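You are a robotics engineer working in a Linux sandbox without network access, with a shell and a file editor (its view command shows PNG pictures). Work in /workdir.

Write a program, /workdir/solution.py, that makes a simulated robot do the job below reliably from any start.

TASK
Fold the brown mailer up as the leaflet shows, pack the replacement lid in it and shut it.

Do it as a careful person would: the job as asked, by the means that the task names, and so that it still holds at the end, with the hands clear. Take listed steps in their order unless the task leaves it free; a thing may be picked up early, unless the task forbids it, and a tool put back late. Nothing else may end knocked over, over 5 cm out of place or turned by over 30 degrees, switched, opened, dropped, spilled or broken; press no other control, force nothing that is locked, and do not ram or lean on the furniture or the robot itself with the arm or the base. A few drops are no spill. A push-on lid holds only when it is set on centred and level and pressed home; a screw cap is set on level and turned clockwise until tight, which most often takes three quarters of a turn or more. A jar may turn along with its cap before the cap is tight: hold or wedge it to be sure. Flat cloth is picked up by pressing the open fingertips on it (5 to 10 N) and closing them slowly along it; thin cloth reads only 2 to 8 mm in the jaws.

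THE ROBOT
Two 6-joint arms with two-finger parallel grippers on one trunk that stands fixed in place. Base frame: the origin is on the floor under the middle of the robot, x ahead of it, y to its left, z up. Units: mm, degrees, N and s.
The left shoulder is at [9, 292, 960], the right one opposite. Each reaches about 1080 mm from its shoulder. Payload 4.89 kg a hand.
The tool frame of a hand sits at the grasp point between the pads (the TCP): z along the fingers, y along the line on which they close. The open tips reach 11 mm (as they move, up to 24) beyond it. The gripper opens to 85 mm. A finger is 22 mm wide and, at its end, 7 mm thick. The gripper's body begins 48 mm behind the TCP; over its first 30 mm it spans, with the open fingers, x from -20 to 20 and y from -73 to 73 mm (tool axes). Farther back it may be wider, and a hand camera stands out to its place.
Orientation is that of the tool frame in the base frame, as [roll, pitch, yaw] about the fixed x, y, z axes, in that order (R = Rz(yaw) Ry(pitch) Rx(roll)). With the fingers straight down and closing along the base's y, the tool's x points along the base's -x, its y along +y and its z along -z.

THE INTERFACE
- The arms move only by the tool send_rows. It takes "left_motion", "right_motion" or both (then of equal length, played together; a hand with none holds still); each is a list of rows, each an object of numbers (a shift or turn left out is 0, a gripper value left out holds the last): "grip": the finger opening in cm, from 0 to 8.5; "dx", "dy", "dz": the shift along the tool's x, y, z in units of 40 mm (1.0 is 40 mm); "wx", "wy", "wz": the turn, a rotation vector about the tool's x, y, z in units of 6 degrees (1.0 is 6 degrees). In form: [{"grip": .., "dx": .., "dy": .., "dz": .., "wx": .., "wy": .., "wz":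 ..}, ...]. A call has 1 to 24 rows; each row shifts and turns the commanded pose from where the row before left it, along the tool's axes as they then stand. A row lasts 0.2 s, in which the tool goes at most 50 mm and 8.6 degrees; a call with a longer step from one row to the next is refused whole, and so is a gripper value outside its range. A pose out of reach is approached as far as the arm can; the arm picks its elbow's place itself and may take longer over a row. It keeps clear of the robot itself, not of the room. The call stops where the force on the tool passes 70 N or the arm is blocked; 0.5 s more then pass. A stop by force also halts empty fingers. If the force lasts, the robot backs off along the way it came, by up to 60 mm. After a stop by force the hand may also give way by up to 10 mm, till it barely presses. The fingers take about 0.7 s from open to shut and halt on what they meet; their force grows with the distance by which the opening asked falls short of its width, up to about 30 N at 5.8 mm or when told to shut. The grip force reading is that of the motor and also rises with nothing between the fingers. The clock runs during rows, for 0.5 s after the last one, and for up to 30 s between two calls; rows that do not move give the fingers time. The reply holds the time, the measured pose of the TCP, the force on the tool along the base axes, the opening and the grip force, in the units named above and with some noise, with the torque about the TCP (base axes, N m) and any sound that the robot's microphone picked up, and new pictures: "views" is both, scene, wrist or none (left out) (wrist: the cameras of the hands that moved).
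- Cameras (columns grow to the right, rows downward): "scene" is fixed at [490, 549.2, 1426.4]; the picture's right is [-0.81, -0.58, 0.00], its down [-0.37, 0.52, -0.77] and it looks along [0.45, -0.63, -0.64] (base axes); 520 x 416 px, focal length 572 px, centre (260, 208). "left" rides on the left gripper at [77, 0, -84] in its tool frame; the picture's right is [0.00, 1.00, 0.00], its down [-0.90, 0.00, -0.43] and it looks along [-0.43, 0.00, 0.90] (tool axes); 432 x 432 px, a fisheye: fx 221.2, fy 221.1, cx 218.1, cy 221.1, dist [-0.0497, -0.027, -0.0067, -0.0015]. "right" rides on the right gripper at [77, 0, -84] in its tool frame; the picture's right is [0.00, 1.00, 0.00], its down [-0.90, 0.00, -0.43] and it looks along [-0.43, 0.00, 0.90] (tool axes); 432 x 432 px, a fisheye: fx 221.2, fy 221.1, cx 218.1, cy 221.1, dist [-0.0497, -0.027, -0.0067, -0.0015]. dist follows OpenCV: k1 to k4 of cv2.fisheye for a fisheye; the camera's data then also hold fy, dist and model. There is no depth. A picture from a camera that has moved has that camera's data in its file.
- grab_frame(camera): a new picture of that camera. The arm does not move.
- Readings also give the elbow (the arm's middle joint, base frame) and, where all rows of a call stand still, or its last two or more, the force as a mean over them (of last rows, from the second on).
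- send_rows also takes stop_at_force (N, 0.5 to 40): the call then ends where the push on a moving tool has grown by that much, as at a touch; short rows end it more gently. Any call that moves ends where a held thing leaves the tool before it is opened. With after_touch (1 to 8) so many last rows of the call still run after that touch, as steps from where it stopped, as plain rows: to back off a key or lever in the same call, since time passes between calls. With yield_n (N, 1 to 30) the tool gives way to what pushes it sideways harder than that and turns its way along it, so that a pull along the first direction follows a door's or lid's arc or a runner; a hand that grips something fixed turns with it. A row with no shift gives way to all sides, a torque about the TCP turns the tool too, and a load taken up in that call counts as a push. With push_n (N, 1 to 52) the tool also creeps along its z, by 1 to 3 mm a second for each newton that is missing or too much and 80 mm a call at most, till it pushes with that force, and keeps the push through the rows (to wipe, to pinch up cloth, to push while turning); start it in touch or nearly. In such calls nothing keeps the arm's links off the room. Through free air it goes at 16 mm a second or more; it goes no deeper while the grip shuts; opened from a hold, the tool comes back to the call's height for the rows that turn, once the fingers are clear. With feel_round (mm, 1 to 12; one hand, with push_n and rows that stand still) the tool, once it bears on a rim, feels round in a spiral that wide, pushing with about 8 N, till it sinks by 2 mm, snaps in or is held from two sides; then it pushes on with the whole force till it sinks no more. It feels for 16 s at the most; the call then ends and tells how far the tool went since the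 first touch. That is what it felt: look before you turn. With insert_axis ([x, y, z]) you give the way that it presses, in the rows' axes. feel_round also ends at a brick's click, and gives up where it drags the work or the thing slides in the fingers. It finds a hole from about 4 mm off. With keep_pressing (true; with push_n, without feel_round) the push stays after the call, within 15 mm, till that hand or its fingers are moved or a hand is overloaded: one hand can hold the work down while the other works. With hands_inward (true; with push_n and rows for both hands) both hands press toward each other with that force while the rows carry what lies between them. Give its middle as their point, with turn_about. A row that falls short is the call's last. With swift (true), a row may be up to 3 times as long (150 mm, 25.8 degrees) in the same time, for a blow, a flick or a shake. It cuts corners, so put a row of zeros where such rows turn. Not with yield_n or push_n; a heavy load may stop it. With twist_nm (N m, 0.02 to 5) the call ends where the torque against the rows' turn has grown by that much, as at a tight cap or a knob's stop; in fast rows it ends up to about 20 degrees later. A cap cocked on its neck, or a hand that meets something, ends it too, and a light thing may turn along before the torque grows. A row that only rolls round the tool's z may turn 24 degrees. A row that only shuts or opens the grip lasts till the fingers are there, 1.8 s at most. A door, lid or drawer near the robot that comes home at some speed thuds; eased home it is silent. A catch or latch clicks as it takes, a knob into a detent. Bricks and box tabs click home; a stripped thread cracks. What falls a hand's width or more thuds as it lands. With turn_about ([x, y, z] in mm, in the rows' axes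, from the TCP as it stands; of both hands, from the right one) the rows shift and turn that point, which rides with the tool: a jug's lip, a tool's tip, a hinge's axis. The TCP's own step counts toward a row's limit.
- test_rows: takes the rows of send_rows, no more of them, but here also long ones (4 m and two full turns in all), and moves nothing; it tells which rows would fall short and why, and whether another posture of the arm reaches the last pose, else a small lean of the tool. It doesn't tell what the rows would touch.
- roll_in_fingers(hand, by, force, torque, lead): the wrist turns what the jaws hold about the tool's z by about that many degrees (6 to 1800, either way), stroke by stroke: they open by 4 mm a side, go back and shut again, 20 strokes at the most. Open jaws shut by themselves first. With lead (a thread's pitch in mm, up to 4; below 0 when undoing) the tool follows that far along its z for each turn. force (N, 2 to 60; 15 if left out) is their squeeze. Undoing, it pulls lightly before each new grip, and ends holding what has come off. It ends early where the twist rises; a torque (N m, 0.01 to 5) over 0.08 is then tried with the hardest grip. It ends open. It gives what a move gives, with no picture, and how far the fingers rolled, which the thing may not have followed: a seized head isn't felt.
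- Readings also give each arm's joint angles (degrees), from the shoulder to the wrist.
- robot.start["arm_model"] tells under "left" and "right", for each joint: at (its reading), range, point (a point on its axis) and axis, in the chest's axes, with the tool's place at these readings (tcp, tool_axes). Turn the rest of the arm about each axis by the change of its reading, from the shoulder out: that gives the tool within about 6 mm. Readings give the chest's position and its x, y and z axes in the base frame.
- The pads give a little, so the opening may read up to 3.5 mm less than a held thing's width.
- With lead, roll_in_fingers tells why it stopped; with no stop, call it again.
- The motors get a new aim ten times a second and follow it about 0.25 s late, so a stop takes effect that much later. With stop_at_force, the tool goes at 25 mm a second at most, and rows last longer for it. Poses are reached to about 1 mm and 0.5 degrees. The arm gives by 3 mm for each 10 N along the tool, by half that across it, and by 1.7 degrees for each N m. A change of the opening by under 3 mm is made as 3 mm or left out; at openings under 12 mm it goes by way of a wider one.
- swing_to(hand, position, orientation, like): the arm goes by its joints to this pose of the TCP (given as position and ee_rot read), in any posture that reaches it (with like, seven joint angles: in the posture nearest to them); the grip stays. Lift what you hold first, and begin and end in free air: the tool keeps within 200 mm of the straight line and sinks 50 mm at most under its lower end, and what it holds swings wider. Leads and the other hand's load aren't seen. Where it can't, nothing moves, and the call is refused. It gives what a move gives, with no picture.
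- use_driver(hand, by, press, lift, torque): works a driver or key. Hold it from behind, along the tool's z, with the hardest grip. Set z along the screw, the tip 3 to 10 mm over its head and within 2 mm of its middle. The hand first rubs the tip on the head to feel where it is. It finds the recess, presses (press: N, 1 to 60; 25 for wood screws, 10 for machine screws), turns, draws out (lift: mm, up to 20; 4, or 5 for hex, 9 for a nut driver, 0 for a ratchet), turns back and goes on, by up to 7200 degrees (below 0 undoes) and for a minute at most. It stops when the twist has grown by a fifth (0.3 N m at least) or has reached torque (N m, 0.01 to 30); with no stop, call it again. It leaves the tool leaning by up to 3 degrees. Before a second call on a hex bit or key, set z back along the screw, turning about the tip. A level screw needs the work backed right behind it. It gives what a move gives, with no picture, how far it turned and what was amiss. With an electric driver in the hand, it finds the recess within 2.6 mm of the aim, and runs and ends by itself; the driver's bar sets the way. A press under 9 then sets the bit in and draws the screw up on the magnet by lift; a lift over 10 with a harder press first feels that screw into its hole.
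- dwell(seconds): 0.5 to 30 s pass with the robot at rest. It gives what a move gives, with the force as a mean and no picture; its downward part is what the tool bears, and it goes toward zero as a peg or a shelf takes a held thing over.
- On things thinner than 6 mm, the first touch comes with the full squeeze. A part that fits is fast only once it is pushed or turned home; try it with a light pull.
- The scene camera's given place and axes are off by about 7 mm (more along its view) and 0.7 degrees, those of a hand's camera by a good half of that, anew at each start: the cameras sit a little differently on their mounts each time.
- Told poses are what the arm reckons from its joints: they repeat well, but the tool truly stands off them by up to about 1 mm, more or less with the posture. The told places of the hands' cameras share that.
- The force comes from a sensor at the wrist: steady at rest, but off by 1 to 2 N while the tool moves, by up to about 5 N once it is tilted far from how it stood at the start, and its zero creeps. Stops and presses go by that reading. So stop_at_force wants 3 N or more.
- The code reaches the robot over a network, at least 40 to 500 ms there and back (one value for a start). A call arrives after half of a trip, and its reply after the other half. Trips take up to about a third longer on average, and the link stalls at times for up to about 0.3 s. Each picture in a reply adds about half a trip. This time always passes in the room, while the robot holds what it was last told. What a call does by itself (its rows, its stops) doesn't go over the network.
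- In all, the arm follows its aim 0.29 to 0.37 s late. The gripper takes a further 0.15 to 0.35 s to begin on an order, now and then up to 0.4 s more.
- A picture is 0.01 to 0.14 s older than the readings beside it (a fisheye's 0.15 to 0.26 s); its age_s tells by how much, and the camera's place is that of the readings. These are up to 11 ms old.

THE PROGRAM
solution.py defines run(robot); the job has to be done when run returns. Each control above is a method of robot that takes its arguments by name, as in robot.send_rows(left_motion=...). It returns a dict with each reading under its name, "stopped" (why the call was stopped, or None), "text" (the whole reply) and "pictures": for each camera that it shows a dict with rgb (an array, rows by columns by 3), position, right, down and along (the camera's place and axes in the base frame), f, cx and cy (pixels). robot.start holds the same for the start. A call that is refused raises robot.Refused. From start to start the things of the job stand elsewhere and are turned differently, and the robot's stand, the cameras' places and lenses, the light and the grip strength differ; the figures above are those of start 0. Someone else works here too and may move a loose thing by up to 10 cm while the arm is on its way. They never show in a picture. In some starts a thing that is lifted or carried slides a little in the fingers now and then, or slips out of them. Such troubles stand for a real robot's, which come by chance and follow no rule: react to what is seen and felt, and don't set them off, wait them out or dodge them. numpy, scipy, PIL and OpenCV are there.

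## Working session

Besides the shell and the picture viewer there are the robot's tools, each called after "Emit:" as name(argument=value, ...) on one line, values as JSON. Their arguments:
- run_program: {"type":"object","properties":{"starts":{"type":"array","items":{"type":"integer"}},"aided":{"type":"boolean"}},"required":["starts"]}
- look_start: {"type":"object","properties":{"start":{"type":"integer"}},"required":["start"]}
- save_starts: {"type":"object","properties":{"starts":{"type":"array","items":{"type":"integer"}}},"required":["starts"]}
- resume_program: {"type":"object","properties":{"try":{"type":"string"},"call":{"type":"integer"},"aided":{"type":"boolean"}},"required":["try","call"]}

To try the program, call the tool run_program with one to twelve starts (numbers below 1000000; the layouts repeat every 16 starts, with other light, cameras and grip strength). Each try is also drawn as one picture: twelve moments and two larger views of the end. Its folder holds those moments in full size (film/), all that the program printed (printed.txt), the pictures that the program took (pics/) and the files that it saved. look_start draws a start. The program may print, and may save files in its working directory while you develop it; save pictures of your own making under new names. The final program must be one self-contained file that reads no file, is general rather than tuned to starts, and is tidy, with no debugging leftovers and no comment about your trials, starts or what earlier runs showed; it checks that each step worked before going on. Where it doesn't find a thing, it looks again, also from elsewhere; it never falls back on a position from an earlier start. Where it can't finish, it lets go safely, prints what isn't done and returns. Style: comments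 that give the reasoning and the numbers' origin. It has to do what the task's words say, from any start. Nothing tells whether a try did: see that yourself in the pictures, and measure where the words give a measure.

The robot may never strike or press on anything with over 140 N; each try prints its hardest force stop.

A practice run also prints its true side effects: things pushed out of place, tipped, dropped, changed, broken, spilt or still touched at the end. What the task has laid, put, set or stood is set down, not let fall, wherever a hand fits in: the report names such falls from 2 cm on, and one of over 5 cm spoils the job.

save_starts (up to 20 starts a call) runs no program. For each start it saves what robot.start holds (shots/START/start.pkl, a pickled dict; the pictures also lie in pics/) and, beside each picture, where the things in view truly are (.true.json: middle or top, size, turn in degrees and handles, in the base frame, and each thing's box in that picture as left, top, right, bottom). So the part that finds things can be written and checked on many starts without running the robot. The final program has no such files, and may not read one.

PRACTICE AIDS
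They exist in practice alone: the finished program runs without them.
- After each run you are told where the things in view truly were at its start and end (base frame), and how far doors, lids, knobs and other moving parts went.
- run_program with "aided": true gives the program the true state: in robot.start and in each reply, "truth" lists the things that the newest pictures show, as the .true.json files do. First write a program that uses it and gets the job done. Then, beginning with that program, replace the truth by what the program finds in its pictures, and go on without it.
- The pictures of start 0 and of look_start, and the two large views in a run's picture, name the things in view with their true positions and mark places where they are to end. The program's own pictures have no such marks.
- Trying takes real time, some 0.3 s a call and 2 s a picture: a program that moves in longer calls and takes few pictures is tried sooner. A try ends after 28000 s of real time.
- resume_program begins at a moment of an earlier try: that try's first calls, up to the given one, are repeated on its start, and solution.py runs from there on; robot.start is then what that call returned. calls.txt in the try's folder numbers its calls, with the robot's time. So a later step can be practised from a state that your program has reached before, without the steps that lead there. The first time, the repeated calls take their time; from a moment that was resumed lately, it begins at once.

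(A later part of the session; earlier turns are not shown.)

```bash
cd /workdir; sed -n 420,700p src/d_job.py
```

```text
        start = vec(x, FLAP_END + 7, 8) - 15 * outward
        hand.travel((start + 100 * Z, R, 30), (start, R))
        if not hand.feel(-14 * Z, 4):
            raise Trouble('the table was not felt')
        hand.shift(-0.3 * Z)
        if hand.bear(-Y, 9, 22):
            self.mark('edge')
            arc(hand.tip, 55, 0)
            self.note(self.robot.dwell(seconds=3))
            self.mark('flap lifted')
        # Then the middle of the pad takes it further, and shutting the fingers sets it upright.
        start = vec(x, FLAP_END + 8, 4) - 28 * outward
        hand.travel((vec(x, FLAP_END - 18, 52), R), (start + 55 * Z, R, 56), (start, R))
        if hand.bear(-Y, 3.5, 24):
            self.mark('edge 2')
            arc(hand.tip, 38, 20)
            self.mark('flap up')
            tip = crease + R[:, 2] / R[2, 2] * (hand.tip[2] - 3)
            hand.work([(tip, R, 30)] * 3 + [(tip, R, 0)] * 5)
            self.mark('flap gripped')
            if hand.read('gripper_width') > 1.5:
                return True
        hand.work([(hand.tip + 60 * Z, R, 30)], 10)
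        return False

    def pull_up_back(self):
        """Swings the pinched flap over the back crease with a light pull, which keeps the lid in line."""
        hand, hinge = self.near, vec(self.near.tip[0], BACK_Y, CARD / 2)
        held = (hand.tip[2] - CARD / 2) / -hand.axes[2, 2]
        radius, rest = hand.tip[1] + held * hand.axes[1, 2] - BACK_Y, hand.force * [0, 0, 1]

        def pose(angle):
            R = leaning(7 - angle / 8, Y, self.m * X)
            return hinge + radius * turn(X, angle) @ Y - held * R[:, 2], R

        for angle in range(0, 120, 15):
            pull = (rest - hand.force) @ turn(X, angle) @ Y
            radius += np.clip(0.5 * (3.5 - pull), -4, 1.2)
            hand.work([pose(angle + a) for a in (5, 10, 15)], 10)
        self.note(self.robot.dwell(seconds=7))
        self.mark(f'chain {pull:.1f} {radius:.1f}')
        hand.work([pose(a) for a in steps(115, 80, 10)], 15)
        hand.grip(40)
        hand.sync()
        hand.shift(45 * Z, 20)

    def raise_back(self):
        m, hand = self.m, self.near
        way = unit(self.toward_arm(-m, 0 * Z) - Y)
        self.hold_base(-m, -m * 15, -5, leaning(55, way, way))
        if self.folds.get('back', 0) < 45:
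            if not any(self.pinch_flap(x) for x in (0, 25, -25, 0)):
                raise Trouble('the flap could not be lifted off the table')
            self.pull_up_back()
        self.mark('chain free')
        R = leaning(32, Y, m * X)
        hand.travel((vec(m * 60, 150, 265), leaning(0, Y, m * X), 0), (vec(m * 60, 235, 200), leaning(5, Y, m * X)),
                    (vec(m * 20, 215, 60), leaning(18, Y, m * X)), (vec(m * 20, 120, 35), R))
        back = self.overfold(m, 'back', R, m * 20, BACK_Y + 45, 60, 153)
        hand.work(back + [(vec(m * 20, 100, 50), R)], 15)
        self.mark('back done')
        hand.travel((vec(m * 60, 140, 60), R), (vec(m * 220, 130, 200), leaning(10, Y, m * X)))
        self.rest(m)
        self.let_go_base(-m)

    def raise_front(self):
        m, hand = self.m, self.far
        self.hold_base(m, m * 45, 24, leaning(30, vec(m, -0.6, 0), -Y))
        R, x, y = leaning(45, -Y, -Y), -m * 40, FRONT_Y - 45
        first = pushing('front', {}, R, x, y)
        hand.travel((first + vec(0, -45, 60), R, 0), (first + vec(0, -45, -3), R), (first + vec(0, 0, -3), R))
        back = self.overfold(-m, 'front', R, x, y, 0, 149)
        hand.work(back + [(back[-1][0] - 60 * R[:, 2], R)], 15)
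        self.mark('front done')
        self.rest(-m)
        self.let_go_base(m)

    def worker(self, side):
        """The hand that can lean out over that side: its own, unless that arm is at full stretch already."""
        return side if self.bench.into(self.arm_base(side))[1] > -700 else -side

    def steady_base(self, s, x):
        """Hand s holds the base down, from over the front wall."""
        self.hold_base(s, x, 27, leaning(42, -Y, -Y))

    def square_wall(self, s, name, R, x, y):
        """Folding the ears leaves their wall leaning out; pushes it back until the ears stand on the base."""
        hand = self.hands[s]
        start, end = (pushing(name, {name: angle}, R, x, y) for angle in (62, 104))
        hand.travel((start, R))
        if not hand.feel(end - start, 3.5):
            raise Trouble(f'the {name} wall was not felt')
        self.mark(f'{name} squared {hand.true_tip} {pushing(name, {name: 92}, R, x, y)}')
        hand.work([(start, R)], 6)

    def fold_ears(self, side, last):
        s = self.worker(side)
        hand, mirror = self.hands[s], vec(side, 1, 1)

        def axes(lean, toward, camera=-100):
            return leaning(lean, mirror * [*heading(toward), 0], mirror * [*heading(camera), 0])

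        def pose(x, y, z, *tilt):
            return vec(x, y, z) * mirror, axes(*tilt)

        def on_ear(wall, angle, *tilt):
            """The push starts low and far out: higher up it would tilt the wall in, and dig the ear into the side panel."""
            name, R = (f'{wall} ear', side), axes(*tilt)
            x, y = np.interp(angle, [45, 90], [131, 127]), np.interp(angle, [45, 90], [71, 78])
            folds = {wall: np.interp(angle, [90, 150], [89, 81]), name: angle}  # past 90 degrees it leans the wall out
            return pushing(name, folds, R, side * x, y if wall == 'back' else -y), R

        waiting = pose(160, -20, 270, 20, 0, -80)
        hand.travel((*waiting, 0))
        self.steady_base(-s, -side * (38 if side == self.m else 70))  # the far side's ears come first
        tilt = 15 if s == side == self.m else 28, 10, -63  # the near arm is folded up tightly on its own side
        hand.travel(pose(150, -60, 130, *tilt), pose(152, -95, 70, *tilt), pose(140, -106, 30, *tilt),
                    pose(118, -106, 20, *tilt))
        self.sweep(s, 'front ear', [on_ear('front', a, *tilt) for a in steps(-32, 154, 8)], 13)
        self.mark('front ear done')
        if last:
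            hand.travel(pose(118, -45, 85, *tilt), pose(85, -90, 80, *tilt))
            self.square_wall(s, 'front', axes(*tilt), side * 74, FRONT_Y - 44)
            hand.travel(pose(85, -90, 85, *tilt))
        # The hand's lean swings round with the back ear, and its narrow side faces the wing above it.
        camera = (0, -62) if s == side else (-170, -102)
        hand.travel(pose(140, -30, 100, 25, 0, -90), pose(168, 30, 90, 28, 0, camera[0]),
                    pose(160, 75, 50, 32, 10, camera[0]), pose(146, 104, 28, 36, 25, camera[0]),
                    pose(120, 104, 22, 42, 32, camera[0]))
        marks = -20, 10, 45, 85, 150
        self.sweep(s, 'back ear', [on_ear('back', a, np.interp(a, [60, 150], [42, 32]),
                                          np.interp(a, marks, [30, 18, -4, -25, -32]), np.interp(a, [50, 130], camera))
                                   for a in steps(-32, 154, 8)], 13)
        hand.work([pose(135, 15, 60, 30, -5, camera[1]), pose(150, -10, 120, 22, 0, -90)], 15)
        self.mark('back ear done')
        if last:
            around = [pose(215, 20, 130, 10, 0, -60), pose(215, 170, 110, 12, 60, -10), pose(150, 195, 50, 22, 85, 0),
                      pose(45, 165, 32, 28, 90, 0), pose(40, 112, 30, 42, 90, 0)]
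            hand.travel(*around)
            self.square_wall(s, 'back', around[-1][1], side * 40, BACK_Y + 35)
            hand.travel(*around[::-1])
        hand.travel(waiting)
        self.let_go_base(-s)
        self.rest(s)

    def raise_side(self, side):
        """Lifts an outer side wall by its front edge, where that overhangs the table."""
        way = vec(-0.3 * side, -1, 0) if side == self.m else -Y  # keeps the near wrist off its own shoulder
        hand, name, R = self.hands[side], ('outer', side), leaning(36, way, -Y)
        first = pushing(name, {}, R, side * 135, -57)
        waiting = first + vec(0, -10, 130), leaning(25, way, -Y)
        hand.travel((*waiting, 0))
        self.steady_base(-side, -side * 36)
        hand.travel((first + vec(0, -22, 30), R), (first + vec(0, -18, -3), R), (first - 3 * Z, R))
        self.sweep(side, 'side wall', [(pushing(name, {name: a}, R, side * 135, -57), R) for a in steps(0, 90, 6)], 5)
        hand.shift(-25 * Y, 15)
        self.mark('outer done')
        hand.travel(waiting)
        self.let_go_base(-side)
        self.rest(side)

    def grip_wall(self, s, side):
        """Hand s takes a finished side wall from above; the shutting jaws also draw the box square."""
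        hand, R = self.hands[s], leaning(30, -Y, -Y)
        tip = vec(side * 90, 8, 36)
        hand.travel((tip - 130 * R[:, 2], R, 40))
        self.confirm_box(s)
        hand.travel((tip, R))
        hand.work([(tip, R, 0)] * 2)
        if not 6 < hand.read('gripper_width') < 13:
            raise Trouble('the side wall is not between the fingers')

    def let_go_wall(self, s):
        hand = self.hands[s]
        hand.work([(hand.tip, hand.axes, 40)])
        hand.sync()
        hand.shift(-130 * hand.axes[:, 2], 30)
        self.rest(s)

    def roll_side(self, side, second):
        """Rolls the inner wall over the ears and latches its tabs in the base."""
        s = self.worker(side)
        hand, mirror = self.hands[s], vec(side, 1, 1)

        def pad(at, x, z, lean, width):
            """The inner (at = -1) or outer (at = 1) pad's tip at x, z."""
            across = vec(np.cos(np.radians(lean)), 0, -np.sin(np.radians(lean)))
            return (vec(x, 0, z) - at * width / 2 * across) * mirror, leaning(lean, side * X, -Y), width

        def roll_over():
            """The inner finger gets under the slanting, straight wall, stands it up and lays its upper half level."""
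            hand.travel(pad(-1, 222, 150, 10, 46), pad(-1, 222, 45, 10, 46))
            hand.work([pad(-1, *p, 46) for p in ((180, 48, 12), (160, 75, 16), (140, 92, 22), (122, 100, 26), (101, 101, 30))])
            hand.work([pad(-1, x, z, 30, 46) for x, z in ((85, 101), (70, 95), (60, 82), (56, 66))], 5)

        def catch_again():
            """A wall that has sprung back is a hook: the outer pad stands it up under the inner finger."""
            hand.travel(pad(1, 185, 130, 20, 70), pad(1, 165, 25, 40, 70))
            hand.work([pad(1, 112, 25, 40, 70), pad(1, 101, 33, 38, 66), pad(1, 95.5, 40, 32, 52)], 5)

        waiting = pad(-1, 150, 270, 12, 46)
        hand.travel(waiting)
        if second:
            self.grip_wall(-s, -side)
        else:
            self.steady_base(-s, -side * 38)
        for entry in (roll_over, catch_again, catch_again):
            self.clicks = 0
            entry()
            self.mark('inner level')
            for z, lean, width in ((32, 25, 46), (24, 20, 42), (16, 13, 37), (12, 6, 32)):
                hand.work([pad(1, 95.5, z + 3, lean, width)] * 2 + [pad(1, 95.5, z, lean, width)], 3, 2)
            self.mark('inner down')
            # The tabs now meet the base.  Pinched right behind them they slide on, and prise the top strip up.
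            for z in np.arange(12, 19, 0.7):
                width = float(hand.read('gripper_width'))
                if width < 12:
                    break
                tip, R, _ = pad(1, 96.5, z, 0, width - 2)
                hand.work([(tip, R, max(width - 6, 0))] * 4, 3, 2)
            self.mark('tabs over')
            hand.work([pad(-1, 87, 20, -2, 24), pad(-1, 87, 29, -2, 24)], 2)
            if self.clicks < 2:  # the inner pad alone wipes down the wall, and so draws the tabs into their slots
                hand.bear(side * X, 12, 16)
                hand.shift(-19 * Z, 2)
            self.mark('tabs in')
            hand.work([pad(-1, 80, 12, 0, 24), pad(-1, 78, 80, 0, 24)], 12)
            R = leaning(-6, side * X, -Y)
            for y in (0, -28, 28):
                hand.travel((vec(side * 86, y, 82), R, 0), (vec(side * 86, y, 70), R))
                hand.feel(-14 * Z, 3)
                hand.bear(-Z, 18, 14)
                self.mark(f'pressed {self.clicks}')
                hand.shift(25 * Z)
                if self.clicks != 1:
                    break
            hand.travel(waiting)
            if self.clicks >= 2:
                break
        else:
            raise Trouble('the tabs of a side wall did not click home')
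        if second:
            self.let_go_wall(-s)
        else:
            self.let_go_base(-s)
        self.rest(s)

    def fold_wing(self, side):
        """One finger sweeps the wing round, the other comes behind the lid, and the jaws squeeze the two together."""
        s = self.worker(side)
        hand, (Q, t) = self.hands[s], placed('lid', {'back': 89, 'lid': -6})

        def pose(angle, behind=None, out=0):
            """The front pad's leading corner is 40 mm out on the wing, 52 mm above the lid's crease."""
            lean = np.radians(np.interp(angle, [20, 110], [25, 47]))  # the palm has to pass the lid's edge
            along = -vec(side * np.sin(lean), np.cos(lean), 0)  # in the flat blank's axes
            inward = vec(-side * np.cos(lean), np.sin(lean), 0)
            R = Q @ np.column_stack([inward, np.cross(along, inward), along])
            x, z = turn(Z, angle)[:2, :2] @ [40, -CARD / 2] + [WING_X + out, CARD / 2]
            width = 54 if behind is None else z + behind
            return Q @ (vec(side * x, LID_Y + 52, z - width / 2) - 11 * inward) + t, R, width

        waiting = vec(side * 200, 80, 250), leaning(15, side * X, -side * X), 54
        hand.travel(waiting)
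        self.steady_base(-s, -side * 12)
        start = pose(-45)
        hand.travel((start[0] + vec(side * 40, 0, 70), *start[1:]), start)
        hand.work([pose(a) for a in steps(-45, 45, 10)], 6)
        self.mark('wing half')
        hand.work([pose(a) for a in steps(45, 92, 10)], 6)
        self.mark('wing square')
        squeeze = [pose(*p) for p in ((100, 6), (112, 2), (125, 1), (138, 0), (150, 0), (161, 0))]
        hand.work(squeeze, 4)
        self.note(self.robot.dwell(seconds=9))
        self.mark('wing held')
        hand.work([pose(125, 3), pose(100, 8), pose(75), pose(60, out=30)], 8)
        self.mark('wing done')
        hand.travel(waiting)
        self.let_go_base(-s)
        self.rest(s)
```

```bash
cd /workdir; sed -n 700,960p src/d_job.py
```

```text
    def fold_flap(self):
        """Pinches the flap from above and folds it; the lid leans back meanwhile, as the hand cannot turn that far."""
        m, hand = self.m, self.near

        def pose(lid, flap, width, above=24):
            Q, t = placed('flap', {'back': 89, 'lid': lid, 'flap': flap})
            R = Q @ np.column_stack([m * X, np.cross(-Y, m * X), -Y])
            return Q @ vec(m * 40, FLAP_Y + above, CARD / 2) + t, R, width

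        waiting = pose(-6, 3, 60, 95)
        hand.travel(waiting)
        self.grip_wall(-m, -m)
        hand.travel(pose(-6, self.folds['flap'], 60, 95), pose(-6, self.folds['flap'], 60))
        hand.work([pose(-6, 3, 0)] * 2)
        if not 1 < hand.read('gripper_width') < 5:
            raise Trouble('the flap is not between the fingers')
        self.mark('flap pinched')
        hand.work([pose(-6 - 60 * k, 3 + 113 * k, 0) for k in steps(0, 1, 0.08)], 6)
        self.note(self.robot.dwell(seconds=9))
        self.mark('flap held')
        hand.work([pose(-66 + 74 * k, 116 - 70 * k, 0) for k in steps(0, 1, 0.08)], 6)
        self.note(self.robot.dwell(seconds=8))  # just past upright, the lid forgets that it was bent back
        self.mark('flap eased')
        hand.work([pose(-2, 54, 0), pose(-2, 54, 40), pose(-2, 54, 40, 80)], 10)
        self.mark('flap done')
        hand.travel(waiting)
        inward = SHUTTING_DEPTH - self.box_on_bench()[1]
        self.far.work([(self.far.tip + inward * Y, self.far.axes)] * 2, 4)
        self.box = self.box.moved(0, inward)
        self.let_go_wall(-m)
        self.rest(m)

    def packed(self):
        return min(item_in_box(view, self.box) for view in self.views) > 0.5

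    def pack_item(self):
        R = leaning(17, -Y, -Y)  # leaning, the hand passes under the flap
        for _ in range(6):
            if self.packed():
                return
            s = self.find_item()
            hand, side = self.hands[s], np.sign(self.box.into(self.item.origin)[0])
            if s != self.m:  # leaning inward keeps the far arm's forearm off the wall
                ways = -60, -75, -45, -90, -30, -105
            elif side != s:  # leaning outward lifts the wrist of an arm that reaches across the box over the flap
                ways = 30, 15, 45, 0, 60, -15
            else:
                ways = 0, 15, -15, 30, -30, -45
            held = self.take_item(s, 17, [turn(Z, -self.m * a) @ -Y for a in ways])
            if held is not None:
                # It is carried low, and over the table all the way; it comes in from the side, in front of the wing.
                (x, y, z), place = hand.tip, vec(0, -1, CARD) - R @ held
                rise, passing = (14, R) if side == s else (23, leaning(0, Y, -Y))
                way = [(vec(x, y, z + rise), hand.axes), (vec(side * np.clip(abs(x), 200, 300), y, z + rise), passing),
                       (vec(side * 170, -40, z + rise), passing)]
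                way += [(place + by, R) for by in ((side * 165, -43, 76), (0, -43, 76), (0, -12, 74), (0, -5, 45), (0, 0, 14))]
                self.carry_item(s, way, ITEM_WIDTH + 14)
                hand.work([(hand.tip + vec(0, -60, 130), hand.axes)], 25)
            self.rest(s)
            self.find_box({})
            self.mark(f'item in box {[item_in_box(view, self.box) for view in self.views]}')
        raise Trouble('the replacement lid could not be put in the box')

    def lid_pose(self, ajar, flap, on_flap=0.0):
        """The point of the outer face that far along the flap from its crease, with the lid ajar by that angle."""
        return on_panel('flap', {'back': 90, 'lid': 90 - ajar, 'flap': flap}, 0, FLAP_Y + on_flap, 0)

    def lower_lid(self):
        """Brings the lid down with the flap outside, so that it stays half shut.

        The fingertips bear on the flap next to its crease, so steeply that the box neither slides nor tips.
        """
        hand, R = self.near, leaning(0, Y, -Y)

        def pose(ajar):
            """The tips' front edge is on the flap; when that has come level, they cover the ridge."""
            edge, ridge = self.lid_pose(ajar, 62, 12.5), self.lid_pose(ajar, 0)
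            return vec(0, min(edge[1] + 10, ridge[1] + (-2 if ajar < 62 else 9)), max(edge[2], ridge[2] + 1)), R

        first = pose(104)[0]
        hand.travel((first + 100 * Z, R, 0))
        self.confirm_box(self.m)
        hand.travel((first + 15 * Z, R))
        hand.work([pose(a) for a in steps(104, 60, 5)], 5)
        self.mark('lid 60')
        hand.work([pose(a) for a in steps(60, 5, 5)], 5)
        self.note(self.robot.dwell(seconds=9))
        self.mark('lid 14')
        hand.work([pose(a) for a in steps(5, 55, 8)], 6)
        hand.shift(60 * Z, 20)
        self.mark('lid lowered')

    def tuck_flap(self):
        """One hand backs the box; the edge of the other's front pad curls the flap in over the front wall."""
        m, back, front = self.m, self.near, self.far
        R = leaning(18, vec(m * 0.82, 0.57, 0), m * X)  # leaning aside keeps its elbow off the other wrist
        points = finger_points(0) @ R.T
        stop = vec(0, BACK_Y - 1, 46) - min(points[points[:, 2] < 14], key=lambda p: p[1])
        around = [(stop + vec(m * 30, 30, 160), R), (stop + 20 * Y + 20 * Z, R), (stop + 8 * Y, R), (stop, R)]
        back.travel(around[0])
        self.confirm_box(m)
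        back.travel(*around[1:])
        self.mark('backed')
        R = leaning(25, -Y, -Y)

        def pose(ajar, flap):
            """The backstop has pushed the box 2 mm forward, and its back wall in by a degree."""
            folds = {'back': 91, 'lid': 89 - ajar, 'flap': flap}
            return on_panel('flap', folds, 0, FLAP_Y + 32, 0) - 2 * Y + 11 * R[:, 0], R

        def on_lid(ajar):
            return on_panel('lid', {'back': 90, 'lid': 90 - ajar}, 0, FLAP_Y - 8, 0) - 10 * R[:, 0], R

        aside = vec(-m * 150, -110, 190), R, 36
        front.travel(aside)
        ajar, flap = 89 - self.folds['lid'], self.folds['flap']
        if flap < 85:  # else it is inside already
            # The pads stick where they first touch, so they come in square to the flap as it stands.
            first = pose(ajar, flap - 25)
            front.travel((first[0] + vec(-m * 90, -20, 10), R), first)
            front.work([pose(*p) for p in ((ajar, flap), (35, max(flap, 63)), (33, 76), (32, 86), (32, 97), (31, 110))], 2.5)
            # Its edge passes the wall's top at 28 degrees ajar.  Only friction draws it down from there, which holds
            # best while the flap is still being bent; then it is let out against the wall.
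            front.work([pose(*p) for p in ((27, 117), (23, 114), (19, 106))], 2.5)
            self.mark('curled')
            front.shift(-30 * Y, 4)
        # This way round, the fingers also clear a flap that has sprung out again.
        front.work([(vec(0, -92, 148), R), (vec(0, -25, 141), R), on_lid(40)], 20)
        self.mark('tucked')
        front.work([on_lid(a) for a in steps(40, 5, 5)], 5)
        self.mark('nearly shut')
        front.feel(-18 * Z, 4)
        self.mark(f'touch {front.true_tip - on_lid(0)[0]}')
        front.bear(-Z, 6, 10)
        self.note(self.robot.dwell(seconds=9))
        self.mark(f'pressed {front.true_tip - on_lid(0)[0]}')
        front.shift(15 * Z, 3)
        self.mark('released')
        front.work([(front.tip + vec(0, -10, 80), R), aside], 30)
        self.rest(-m)
        back.travel(*around[::-1])
        self.rest(m)

    # ------------------------------------------------------------ the whole

    def plan(self):
        """The leaflet's steps: (what, method, arguments, {fold: (angle that it should leave, tolerance)})."""
        m = self.m

        def sides(part, angle, tolerance, which=(-1, 1)):
            return {(part, s): (angle, tolerance) for s in which}

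        def ears(s, wall):
            return {**sides('front ear', 89, 25, [s]), **sides('back ear', 89, 25, [s]), 'front': wall, 'back': wall}

        def rolled(s):
            return {('outer', s): (90, 5), ('top', s): (95, 8), ('inner', s): (85, 8), 'front': (89.5, 4), 'back': (89.5, 4)}

        return [
            ('raising the back wall', self.raise_back, [],
             {'back': (88, 12), 'lid': (-9, 16), 'flap': (3, 20), **sides('back ear', -22, 25)}),
            ('raising the front wall', self.raise_front, [], {'front': (88, 12), **sides('front ear', -22, 25)}),
            ('folding the first ears in', self.fold_ears, [-m, False], ears(-m, (81, 16))),
            ('folding the other ears in', self.fold_ears, [m, True], ears(m, (89, 8))),
            *[('raising a side wall', self.raise_side, [s], sides('outer', 46, 14, [s])) for s in (m, -m)],
            *[('rolling a side wall in', self.roll_side, [s, s == m], rolled(s)) for s in (-m, m)],
            *[('folding a wing', self.fold_wing, [s], sides('wing', 95, 16, [s])) for s in (-m, m)],
            ('folding the tuck flap', self.fold_flap, [], {'lid': (-5, 16), 'flap': (54, 16)}),
            ('packing the replacement lid', self.pack_item, [], {}),
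            ('lowering the lid', self.lower_lid, [], {'lid': (50, 14), 'flap': (66, 20)}),
            ('tucking the flap in', self.tuck_flap, [], {'lid': (91, 6), 'flap': (88, 20)}),
        ]

    def back_off(self):
        """Lets go of the card and draws both hands back along their fingers."""
        for hand in self.hands.values():
            width = float(hand.read('gripper_width'))
            if width > hand.opening + 1:
                hand.grip(min(width + 20, 85))
        for s, hand in self.hands.items():
            hand.sync()
            if hand.tip[2] < 200:
                hand.follow([(hand.tip - 140 * hand.axes[:, 2], hand.axes)], 10)
            if self.bench:
                self.rest(s)

    def prepare(self):
        """Brings the blank to the bench, and the replacement lid out of its way."""
        self.park_item()
        self.place_blank()
        if self.park_item():
            self.place_blank()

    def reseat_box(self):
        """Puts a box that has strayed back on the bench: the flat blank by pushes, later on by its front wall."""
        depth = SHUTTING_DEPTH * (self.aims.get('flap', [0])[0] > 30)
        for _ in range(3):
            x, y, yaw = self.box_on_bench() - [0, depth, 0]
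            if abs(x) < 35 and abs(y) + 2.4 * abs(yaw) < (40 if ('outer', -self.m) in self.aims else 18):
                return
            self.mark(f'trouble strayed {x:.0f} {y:.0f} {yaw:.0f}')
            if max(self.folds.get('back', 0), self.folds.get('flap', 0)) < 10:
                self.prepare()
            elif 'front' in self.aims and not self.packed():
                hand, R = self.near, leaning(0, Y, self.m * X)
                tip = on_panel('front', self.folds, self.m * 30, FRONT_Y - 24)
                hand.travel((tip + 150 * Z, R, 40), (tip + 50 * Z, R))
                if not hand.feel(-50 * Z, 4):
                    hand.work([(tip, R, 0)] * 2)
                    self.box = self.bench.moved(0, depth)
                    hand.work([(tip, R)] * 2, 5, 2)
                hand.work([(hand.tip, R, 40), (hand.tip + 150 * Z, R)], 20)
            else:
                return
            self.find_box({})

    def carry_out(self, what, step, how, aims):
        """Does a step, and does it again unless the pictures then show its folds at their aims."""
        for _ in range(3):
            try:
                self.reseat_box()
                step(*how)
                done = self.find_box(aims)
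            except Trouble as trouble:
                print(f'While {what}: {trouble}.')
                self.mark(f'trouble {trouble}')
                self.back_off()
                # Ears and the packing do not show in the box's outline, so they are done again in any case.
                done = self.find_box(aims) and step not in (self.fold_ears, self.pack_item)
            self.done(what, aims, done)  # DEV
            if done:
                return self.aims.update(aims)
        raise Trouble('it failed three times')

    def finish(self):
        self.to_do = ['bringing the blank to the edge of the table'] + [what for what, *_ in self.plan()]
        self.survey()
        self.prepare()
        self.match_arms()
        for step in self.plan():
            del self.to_do[0]
            self.carry_out(*step)


def run(robot):
    job = Job(robot)
    try:
        job.finish()
    except (Trouble, robot.Refused) as trouble:
        print(f'Stopped, as {trouble}.  Not done: {"; ".join(job.to_do)}.')
        try:
            job.back_off()
        except (Trouble, robot.Refused) as trouble:
            print(f'The hands may not be clear: {trouble}.')
```

```bash
cd /workdir; cat src/c_vision.py
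```

```text
# ---------------------------------------------------------------- seeing

class View:
    """A picture, sorted into card, green table and the rest."""

    def __init__(self, name, picture, mount=np.zeros(6)):
        self.name, self.picture, self.mount = name, picture, mount
        self.rgb = picture['rgb'].astype(np.float32)
        R, G, B = cv2.GaussianBlur(self.rgb, (0, 0), 0.6).transpose(2, 0, 1) + 1
        # Colours are taken relative to the table's, which cancels the camera's gain and cast.
        table = (G > 1.1 * R) & (G > 1.04 * B) & (G > 70)
        if table.sum() > 2000:  # the wall is greenish too, but a third as vivid
            table &= G - R > 0.55 * np.percentile((G - R)[table], 97)
        R0, G0, B0 = (np.median(c[table]) for c in (R, G, B)) if table.sum() > 1000 else (125, 160, 133)
        r, g, b = R / R0, G / G0, B / B0
        glare = (R > 0.95 * G) & (R > 205)
        self.card = ((r > 1.3 * g) & (b < 0.69 * r) & (R > 35) | glare).astype(np.float32)
        self.green = ((r < 1.15 * g) & (b < 1.2 * g) & (g > 0.5) & (G - R > 0.4 * (G0 - R0)) & ~glare).astype(np.float32)
        self.solid_green = cv2.morphologyEx(self.green, cv2.MORPH_OPEN, np.ones((7, 7)))  # without specks of grain
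        pale = ((r > 1.17 * g) & (b > 0.7 * r) & (g > 0.75)).astype(np.float32)
        self.pale = cv2.morphologyEx(pale, cv2.MORPH_OPEN, np.ones((3, 3)))  # without the seam where card meets green
        self.dark = (g < 0.5).astype(np.float32)

    def camera(self, change=0.0):
        """Its place and axes; mount is the shift and turn by which it sits otherwise than told."""
        axes = np.column_stack([self.picture[k] for k in ('right', 'down', 'along')])
        mount = self.mount + change
        return self.picture['position'] + axes @ mount[:3], axes @ Rotation.from_rotvec(mount[3:], degrees=True).as_matrix()

    def pixels(self, points, change=0.0):
        (eye, axes), p = self.camera(change), self.picture
        x, y, z = np.moveaxis((points - eye) @ axes, -1, 0)
        aside = np.hypot(x, y) + 1e-9
        angle = np.arctan2(aside, z)
        if p.get('model') == 'fisheye':
            scale, seen = angle * np.polyval([*p['dist'][::-1], 1], angle ** 2) / aside, angle < 1.0
        else:
            scale, seen = 1 / np.maximum(z, 1e-9), z > 0
        uv = np.stack([p['cx'] + p['f'] * x * scale, p['cy'] + p.get('fy', p['f']) * y * scale], -1) - 0.5
        return np.where(seen[..., None], uv, -1e3)

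    @staticmethod
    def at(image, uv):
        """The image's values at a two-dimensional array of pixels; 0 outside."""
        return cv2.remap(image, uv.astype(np.float32), None, cv2.INTER_LINEAR)

    def edges(self, uv, normal, reach, inside, outside):
        """How far along each normal the nearest change from inside to outside lies; nan where none is in reach."""
        t = np.arange(-reach - 3, reach + 3.1, 0.5)
        line = uv[:, None] + t[:, None] * normal[:, None]
        a, b = self.at(inside, line), self.at(outside, line)
        n = len(t) - 12
        score = sum(a[:, k:k + n] + b[:, 12 - k:12 - k + n] for k in range(6)) / 12
        best = (score - 0.12 * np.abs(t[6:-6]) / reach).argmax(1)
        # The edge is where the colour has come halfway, which the area under its course tells to a fraction of a pixel.
        rows = np.arange(len(uv))
        colours = self.at(self.rgb, line)[rows[:, None], best[:, None] + np.arange(1, 12)]
        step = colours[:, :1] - colours[:, -1:]
        course = np.clip(((colours - colours[:, -1:]) * step).sum(-1) / ((step ** 2).sum(-1) + 1), 0, 1)
        return np.where(score[rows, best] > 0.75, t[best + 1] + 0.5 * course.sum(1) - 0.25, np.nan)


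def _edge_samples(outline):
    """Points 7 mm apart round a panel, and the outline's direction there."""
    corners, points, ways = np.array([[*p, 0] for p in outline], float), [], []
    for a, b in zip(corners, np.roll(corners, -1, 0)):
        n = max(1, round(np.linalg.norm(b - a) / 7))
        points += list(a + np.outer((np.arange(n) + 0.5) / n, b - a))
        ways += [unit(b - a)] * n
    return np.array(points), np.array(ways)


EDGE_SAMPLES = {name: _edge_samples(panel[3]) for name, panel in PANELS.items()}


def hits_card(eye, points, folds):
    """Whether the lines of sight from eye through these points, both in the box frame, meet a panel."""
    hit = np.zeros(len(points), bool)
    for name, panel in PANELS.items():
        Q, t = placed(name, folds)
        start, way = (eye - t) @ Q, (points - eye) @ Q
        for face in (0, CARD):
            hit |= depth_in(panel[3], (start + way * (face - start[2]) / (way[:, 2:] + 1e-9))[:, :2]) > 0
    return hit


def silhouette(view, box, folds):
    """The mailer's outline in a view: {panel: its points on the flat blank}, and the points 4 mm outside of them."""
    eye, rim, beside = box.into(view.camera()[0]), [], []
    for name, (points, ways) in EDGE_SAMPLES.items():
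        Q, t = placed(name, folds)
        out = np.cross(points - (eye - t) @ Q, ways)
        out *= (np.sign((out * (points - points.mean(0))).sum(1)) / np.linalg.norm(out, axis=1))[:, None]
        rim.append(points + CARD * (out[:, 2:] > 0) * Z)
        beside.append((rim[-1] + 4 * out) @ Q.T + t)
    beside = np.vstack(beside)
    free = ~hits_card(eye, beside, folds)
    parts = np.split(free, np.cumsum([len(r) for r in rim]))
    return {name: r[part] for name, r, part in zip(PANELS, rim, parts)}, beside[free]


def folded(rim, folds):
    return np.vstack([on_panel(name, folds, *points.T) for name, points in rim.items()])


class Fit:
    """The mailer's pose and fold angles that best explain its outline in some views.

    doubts holds, for each fold that is to be measured, by how many degrees it may be off.  With calibrate, the
    camera's mount is measured too, which takes views from different heights and turns of the hand.
    """

    def __init__(self, views, box, folds=(), doubts=(), reach=14, calibrate=False):
        folds, doubts, n = dict(folds), dict(doubts), len(views)
        # Unknowns and their spreads: pose, mount, folds; for each view the arm's own error and the edges' bloom.
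        spread = np.concatenate([[50, 50, 20], vec(2.5, 2.5, 6, 0.25, 0.25, 0.25) if calibrate else [1e-3] * 6,
                                 list(doubts.values()), np.tile([0.4, 0.4, 0.4, 0.6], n)])

        def state(x):
            return box.moved(*x[:3]), {**folds, **{k: folds.get(k, 0) + v for k, v in zip(doubts, x[9:])}}

        def pixels(x, i, points):
            own = x[len(x) - 4 * (n - i):][:3]
            return views[i].pixels(state(x)[0].out(points), x[3:9] + np.append(own, [0, 0, 0]))

        x = np.zeros(len(spread))
        for reach in np.maximum(reach * vec(1, 1, 0.6, 0.35, 0, 0), 3):
            found = []
            for i, view in enumerate(views):
                rim, beside = silhouette(view, *state(x))
                uv = pixels(x, i, folded(rim, state(x)[1]))
                normal = pixels(x, i, beside) - uv
                normal /= np.linalg.norm(normal, axis=1, keepdims=True) + 1e-9
                off = view.edges(uv, normal, round(reach), view.card, 1 - view.card)
                found.append((rim, normal, uv + off[:, None] * normal))

            def misses(x):
                return np.concatenate([((pixels(x, i, folded(rim, state(x)[1])) - edge) * normal).sum(1)
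                                       + x[len(x) - 4 * (n - i) + 3] for i, (rim, normal, edge) in enumerate(found)])

            miss = misses(x)
            seen = np.isfinite(miss)
            slope = np.column_stack([misses(x + 1e-3 * e * spread)[seen] - miss[seen] for e in np.eye(len(x))]) * 1e3
            step = np.zeros(len(x))
            for _ in range(8):  # least squares, in which far-off points count less and less
                weight = 1 / (1 + ((miss[seen] + slope @ step) / (reach / 4)) ** 2) / (reach / 3) ** 2
                step = -np.linalg.solve(slope.T @ (weight[:, None] * slope) + np.eye(len(x)),
                                        slope.T @ (weight * miss[seen]) + x / spread)
            x = x + step * spread
        (self.box, self.folds), self.mount = state(x), views[0].mount + x[3:9]
        # The share of the outline that was found where it should be.
        self.match = np.mean(np.abs(np.nan_to_num(misses(x), nan=99)) < 1.5)
        self.debug = found, x  # DEV


def search_box(views, box, folds):
    """The pose within 130 mm and 40 degrees of box that has card 8 mm inside the outline and none 8 mm outside."""
    poses, score = np.mgrid[-130:131:10, -130:131:10, -40:41:5].reshape(3, -1).T, 0
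    for view in views:
        rim, beside = silhouette(view, box, folds)
        rim = folded(rim, folds)
        for sign in (1, -1):
            points = np.tile((rim - 2 * sign * (beside - rim))[::2], (len(poses), 1, 1))
            points[..., :2] = carried(poses[:, None], points)
            score += sign * view.at(view.card, view.pixels(box.out(points))).mean(1)
    return box.moved(*poses[score.argmax()])


def plan_grid(middle, half, step, height):
    """Points of a level square above the table, as rows along y by columns along x."""
    line = np.arange(-half, half + 1, step)
    return np.stack(np.broadcast_arrays(middle[0] + line, middle[1] + line[:, None], TABLE + height), -1)


def on_plan(views, grid, mask):
    """The most that any view's mask(view) shows at the grid's points."""
    return np.max([view.at(mask(view), view.pixels(grid)) for view in views], 0)


def search(own, ground, depth, size, grid, yaw_step):
    """Where a shape lies on a plan of its own colour and the ground's: (frame, score), 2 for a perfect match.

    depth(xy) tells how far points lie inside the shape.  What hides it counts neither for it nor against it.
    """
    own = own * (1 - ground)
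    step, best = grid[0, 1, 0] - grid[0, 0, 0], (None, -np.inf)
    patch = plan_grid((0, 0), np.ceil(1.3 * size / step) * step, step, 0)[..., :2]
    for yaw in np.arange(-180.0, 180, yaw_step):
        deep = depth(carried(vec(0, 0, -yaw), patch))
        # The ring round the shape counts less next to it, where height and bloom widen the shape.
        inside, ring = (m / m.sum() for m in (deep > -0.5, np.clip(-deep - 1, 0, 12) * (deep > -0.08 * size - 14)))
        score = cv2.filter2D(own - 2 * ground, -1, inside) + cv2.filter2D(ground - 2 * own, -1, ring)
        at = np.unravel_index(score.argmax(), score.shape)
        if score[at] > best[1]:
            best = Frame(*grid[at][:2], yaw), score[at]
    return best


def depth_in_item(xy):
    """The replacement lid from above: a disc, and a lever 14 mm wide that sticks out along -x."""
    lever = depth_in([(0, -7), (0, 7), (-46, 7), (-46, -7)], xy)
    return np.maximum(ITEM_WIDTH / 2 - np.linalg.norm(xy, axis=-1), lever)


def search_blank(views, middle, half):
    grid = plan_grid(middle, half, 6, CARD)
    card, ground = on_plan(views, grid, lambda v: v.card), on_plan(views, grid, lambda v: v.green)
    return search(card, ground, depth_in_blank, FLAP_END, grid, 5)


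def search_item(view, middle, half, step, possible=lambda points: True):
    grid = plan_grid(middle, half, step, 14)
    pale, ground = on_plan([view], grid, lambda v: v.pale), on_plan([view], grid, lambda v: v.green + v.card * (1 - v.pale))
    return search(pale * possible(grid), ground, depth_in_item, 50, grid, 10 * step)


def table_end(views, bench, side):
    """How far the table is seen to go on to that side of the bench."""
    grid = np.mgrid[0:1201:5, 0:251:10, 0:1].T[0]
    seen = (on_plan(views, bench.out(grid * [side, 1, 1]), lambda v: v.solid_green) > 0.5).sum(0) >= 8
    return grid[0, seen, 0].max(initial=300)


def clutter_map(views, box, bench):
    """A function that tells how far bench points lie from what stands at the back of the table, such as the leaflet."""
    step, half = 6, 900
    grid = plan_grid((0, 0), half, step, -TABLE)
    taken = on_plan(views, bench.out(grid), lambda v: 1 - v.green - v.dark) - on_plan(views, bench.out(grid), lambda v: v.green)
    taken = (taken > 0.5) & (grid[..., 1] > FLAP_END + 50) & (depth_in_blank(box.into(bench.out(grid))[..., :2]) < -8)
    taken = cv2.morphologyEx(np.uint8(taken), cv2.MORPH_OPEN, np.ones((3, 3)))
    gap = step * (cv2.distanceTransform(1 - taken, cv2.DIST_L2, 5) - cv2.distanceTransform(taken, cv2.DIST_L2, 5))
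    return lambda xy: gap[tuple(np.clip(np.rint((xy.T[::-1] + half) / step), 0, len(gap) - 1).astype(int))].T


def item_in_box(view, box):
    """The largest share of a disc of the lid's size inside the box that is whiter than the card there."""
    uv = view.pixels(box.out(np.mgrid[-84:85:2, -50:51:2, 22:23].T[0]))
    white = view.at(view.rgb[..., 2] / (view.rgb[..., 0] + 1), uv)
    white = view.at(view.pale, uv) * (white > np.median(white) + 0.12)
    disc = np.linalg.norm(np.mgrid[-24:25:2, -24:25:2], axis=0) <= 24
    return cv2.filter2D(white, -1, disc / disc.sum())[12:-12, 12:-12].max()


def table_edge(views, thing):
    """The straight edge between green and floor that parts the robot from a thing on the table, or None.

    It is given as a frame whose y points into the table.
    """
    grid, points = plan_grid(thing, 520, 4, 0), []
    for view in views:
        uv = view.pixels(grid)
        green, dark = (np.uint8(view.at(mask, uv) > 0.5) for mask in (view.solid_green, view.dark))
        rim = green - cv2.erode(green, np.ones((3, 3)))
        points.append(grid[rim & cv2.dilate(dark, np.ones((13, 13))) > 0][:, :2])  # the table's brown band may lie between
    points, best = np.vstack(points), (50, None)
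    for yaw in np.arange(-180, 180, 0.5):
        inward = heading(yaw + 90)
        if inward @ thing[:2] > 150:
            count, depths = np.histogram(points @ inward, np.arange(100, inward @ thing[:2], 4))
            count = count[:-1] + count[1:]
            if count.max() > best[0]:
                best = count.max(), Frame(*depths[count.argmax() + 1] * inward, yaw)
    if best[1] is None:
        return None
    edge = best[1].moved(best[1].into(thing)[0])
    along, misses = np.arange(-400.0, 401, 5), []
    for view in views:
        uv = view.pixels(edge.out(np.outer(along, X)))
        normal = view.pixels(edge.out(np.outer(along, X) - Y)) - uv
        scale = np.linalg.norm(normal, axis=1) + 1e-9
        misses.append(-view.edges(uv, normal / scale[:, None], 8, view.green, 1 - view.green) / scale)
    along, misses = np.tile(along, len(views)), np.concatenate(misses)
    seen = np.isfinite(misses)
    if seen.sum() < 25:
        return None
    shift, slope = least_squares(lambda v: v[0] + v[1] * along[seen] - misses[seen], [0, 0], loss='soft_l1').x
    return edge.moved(0, shift, np.degrees(slope))
```

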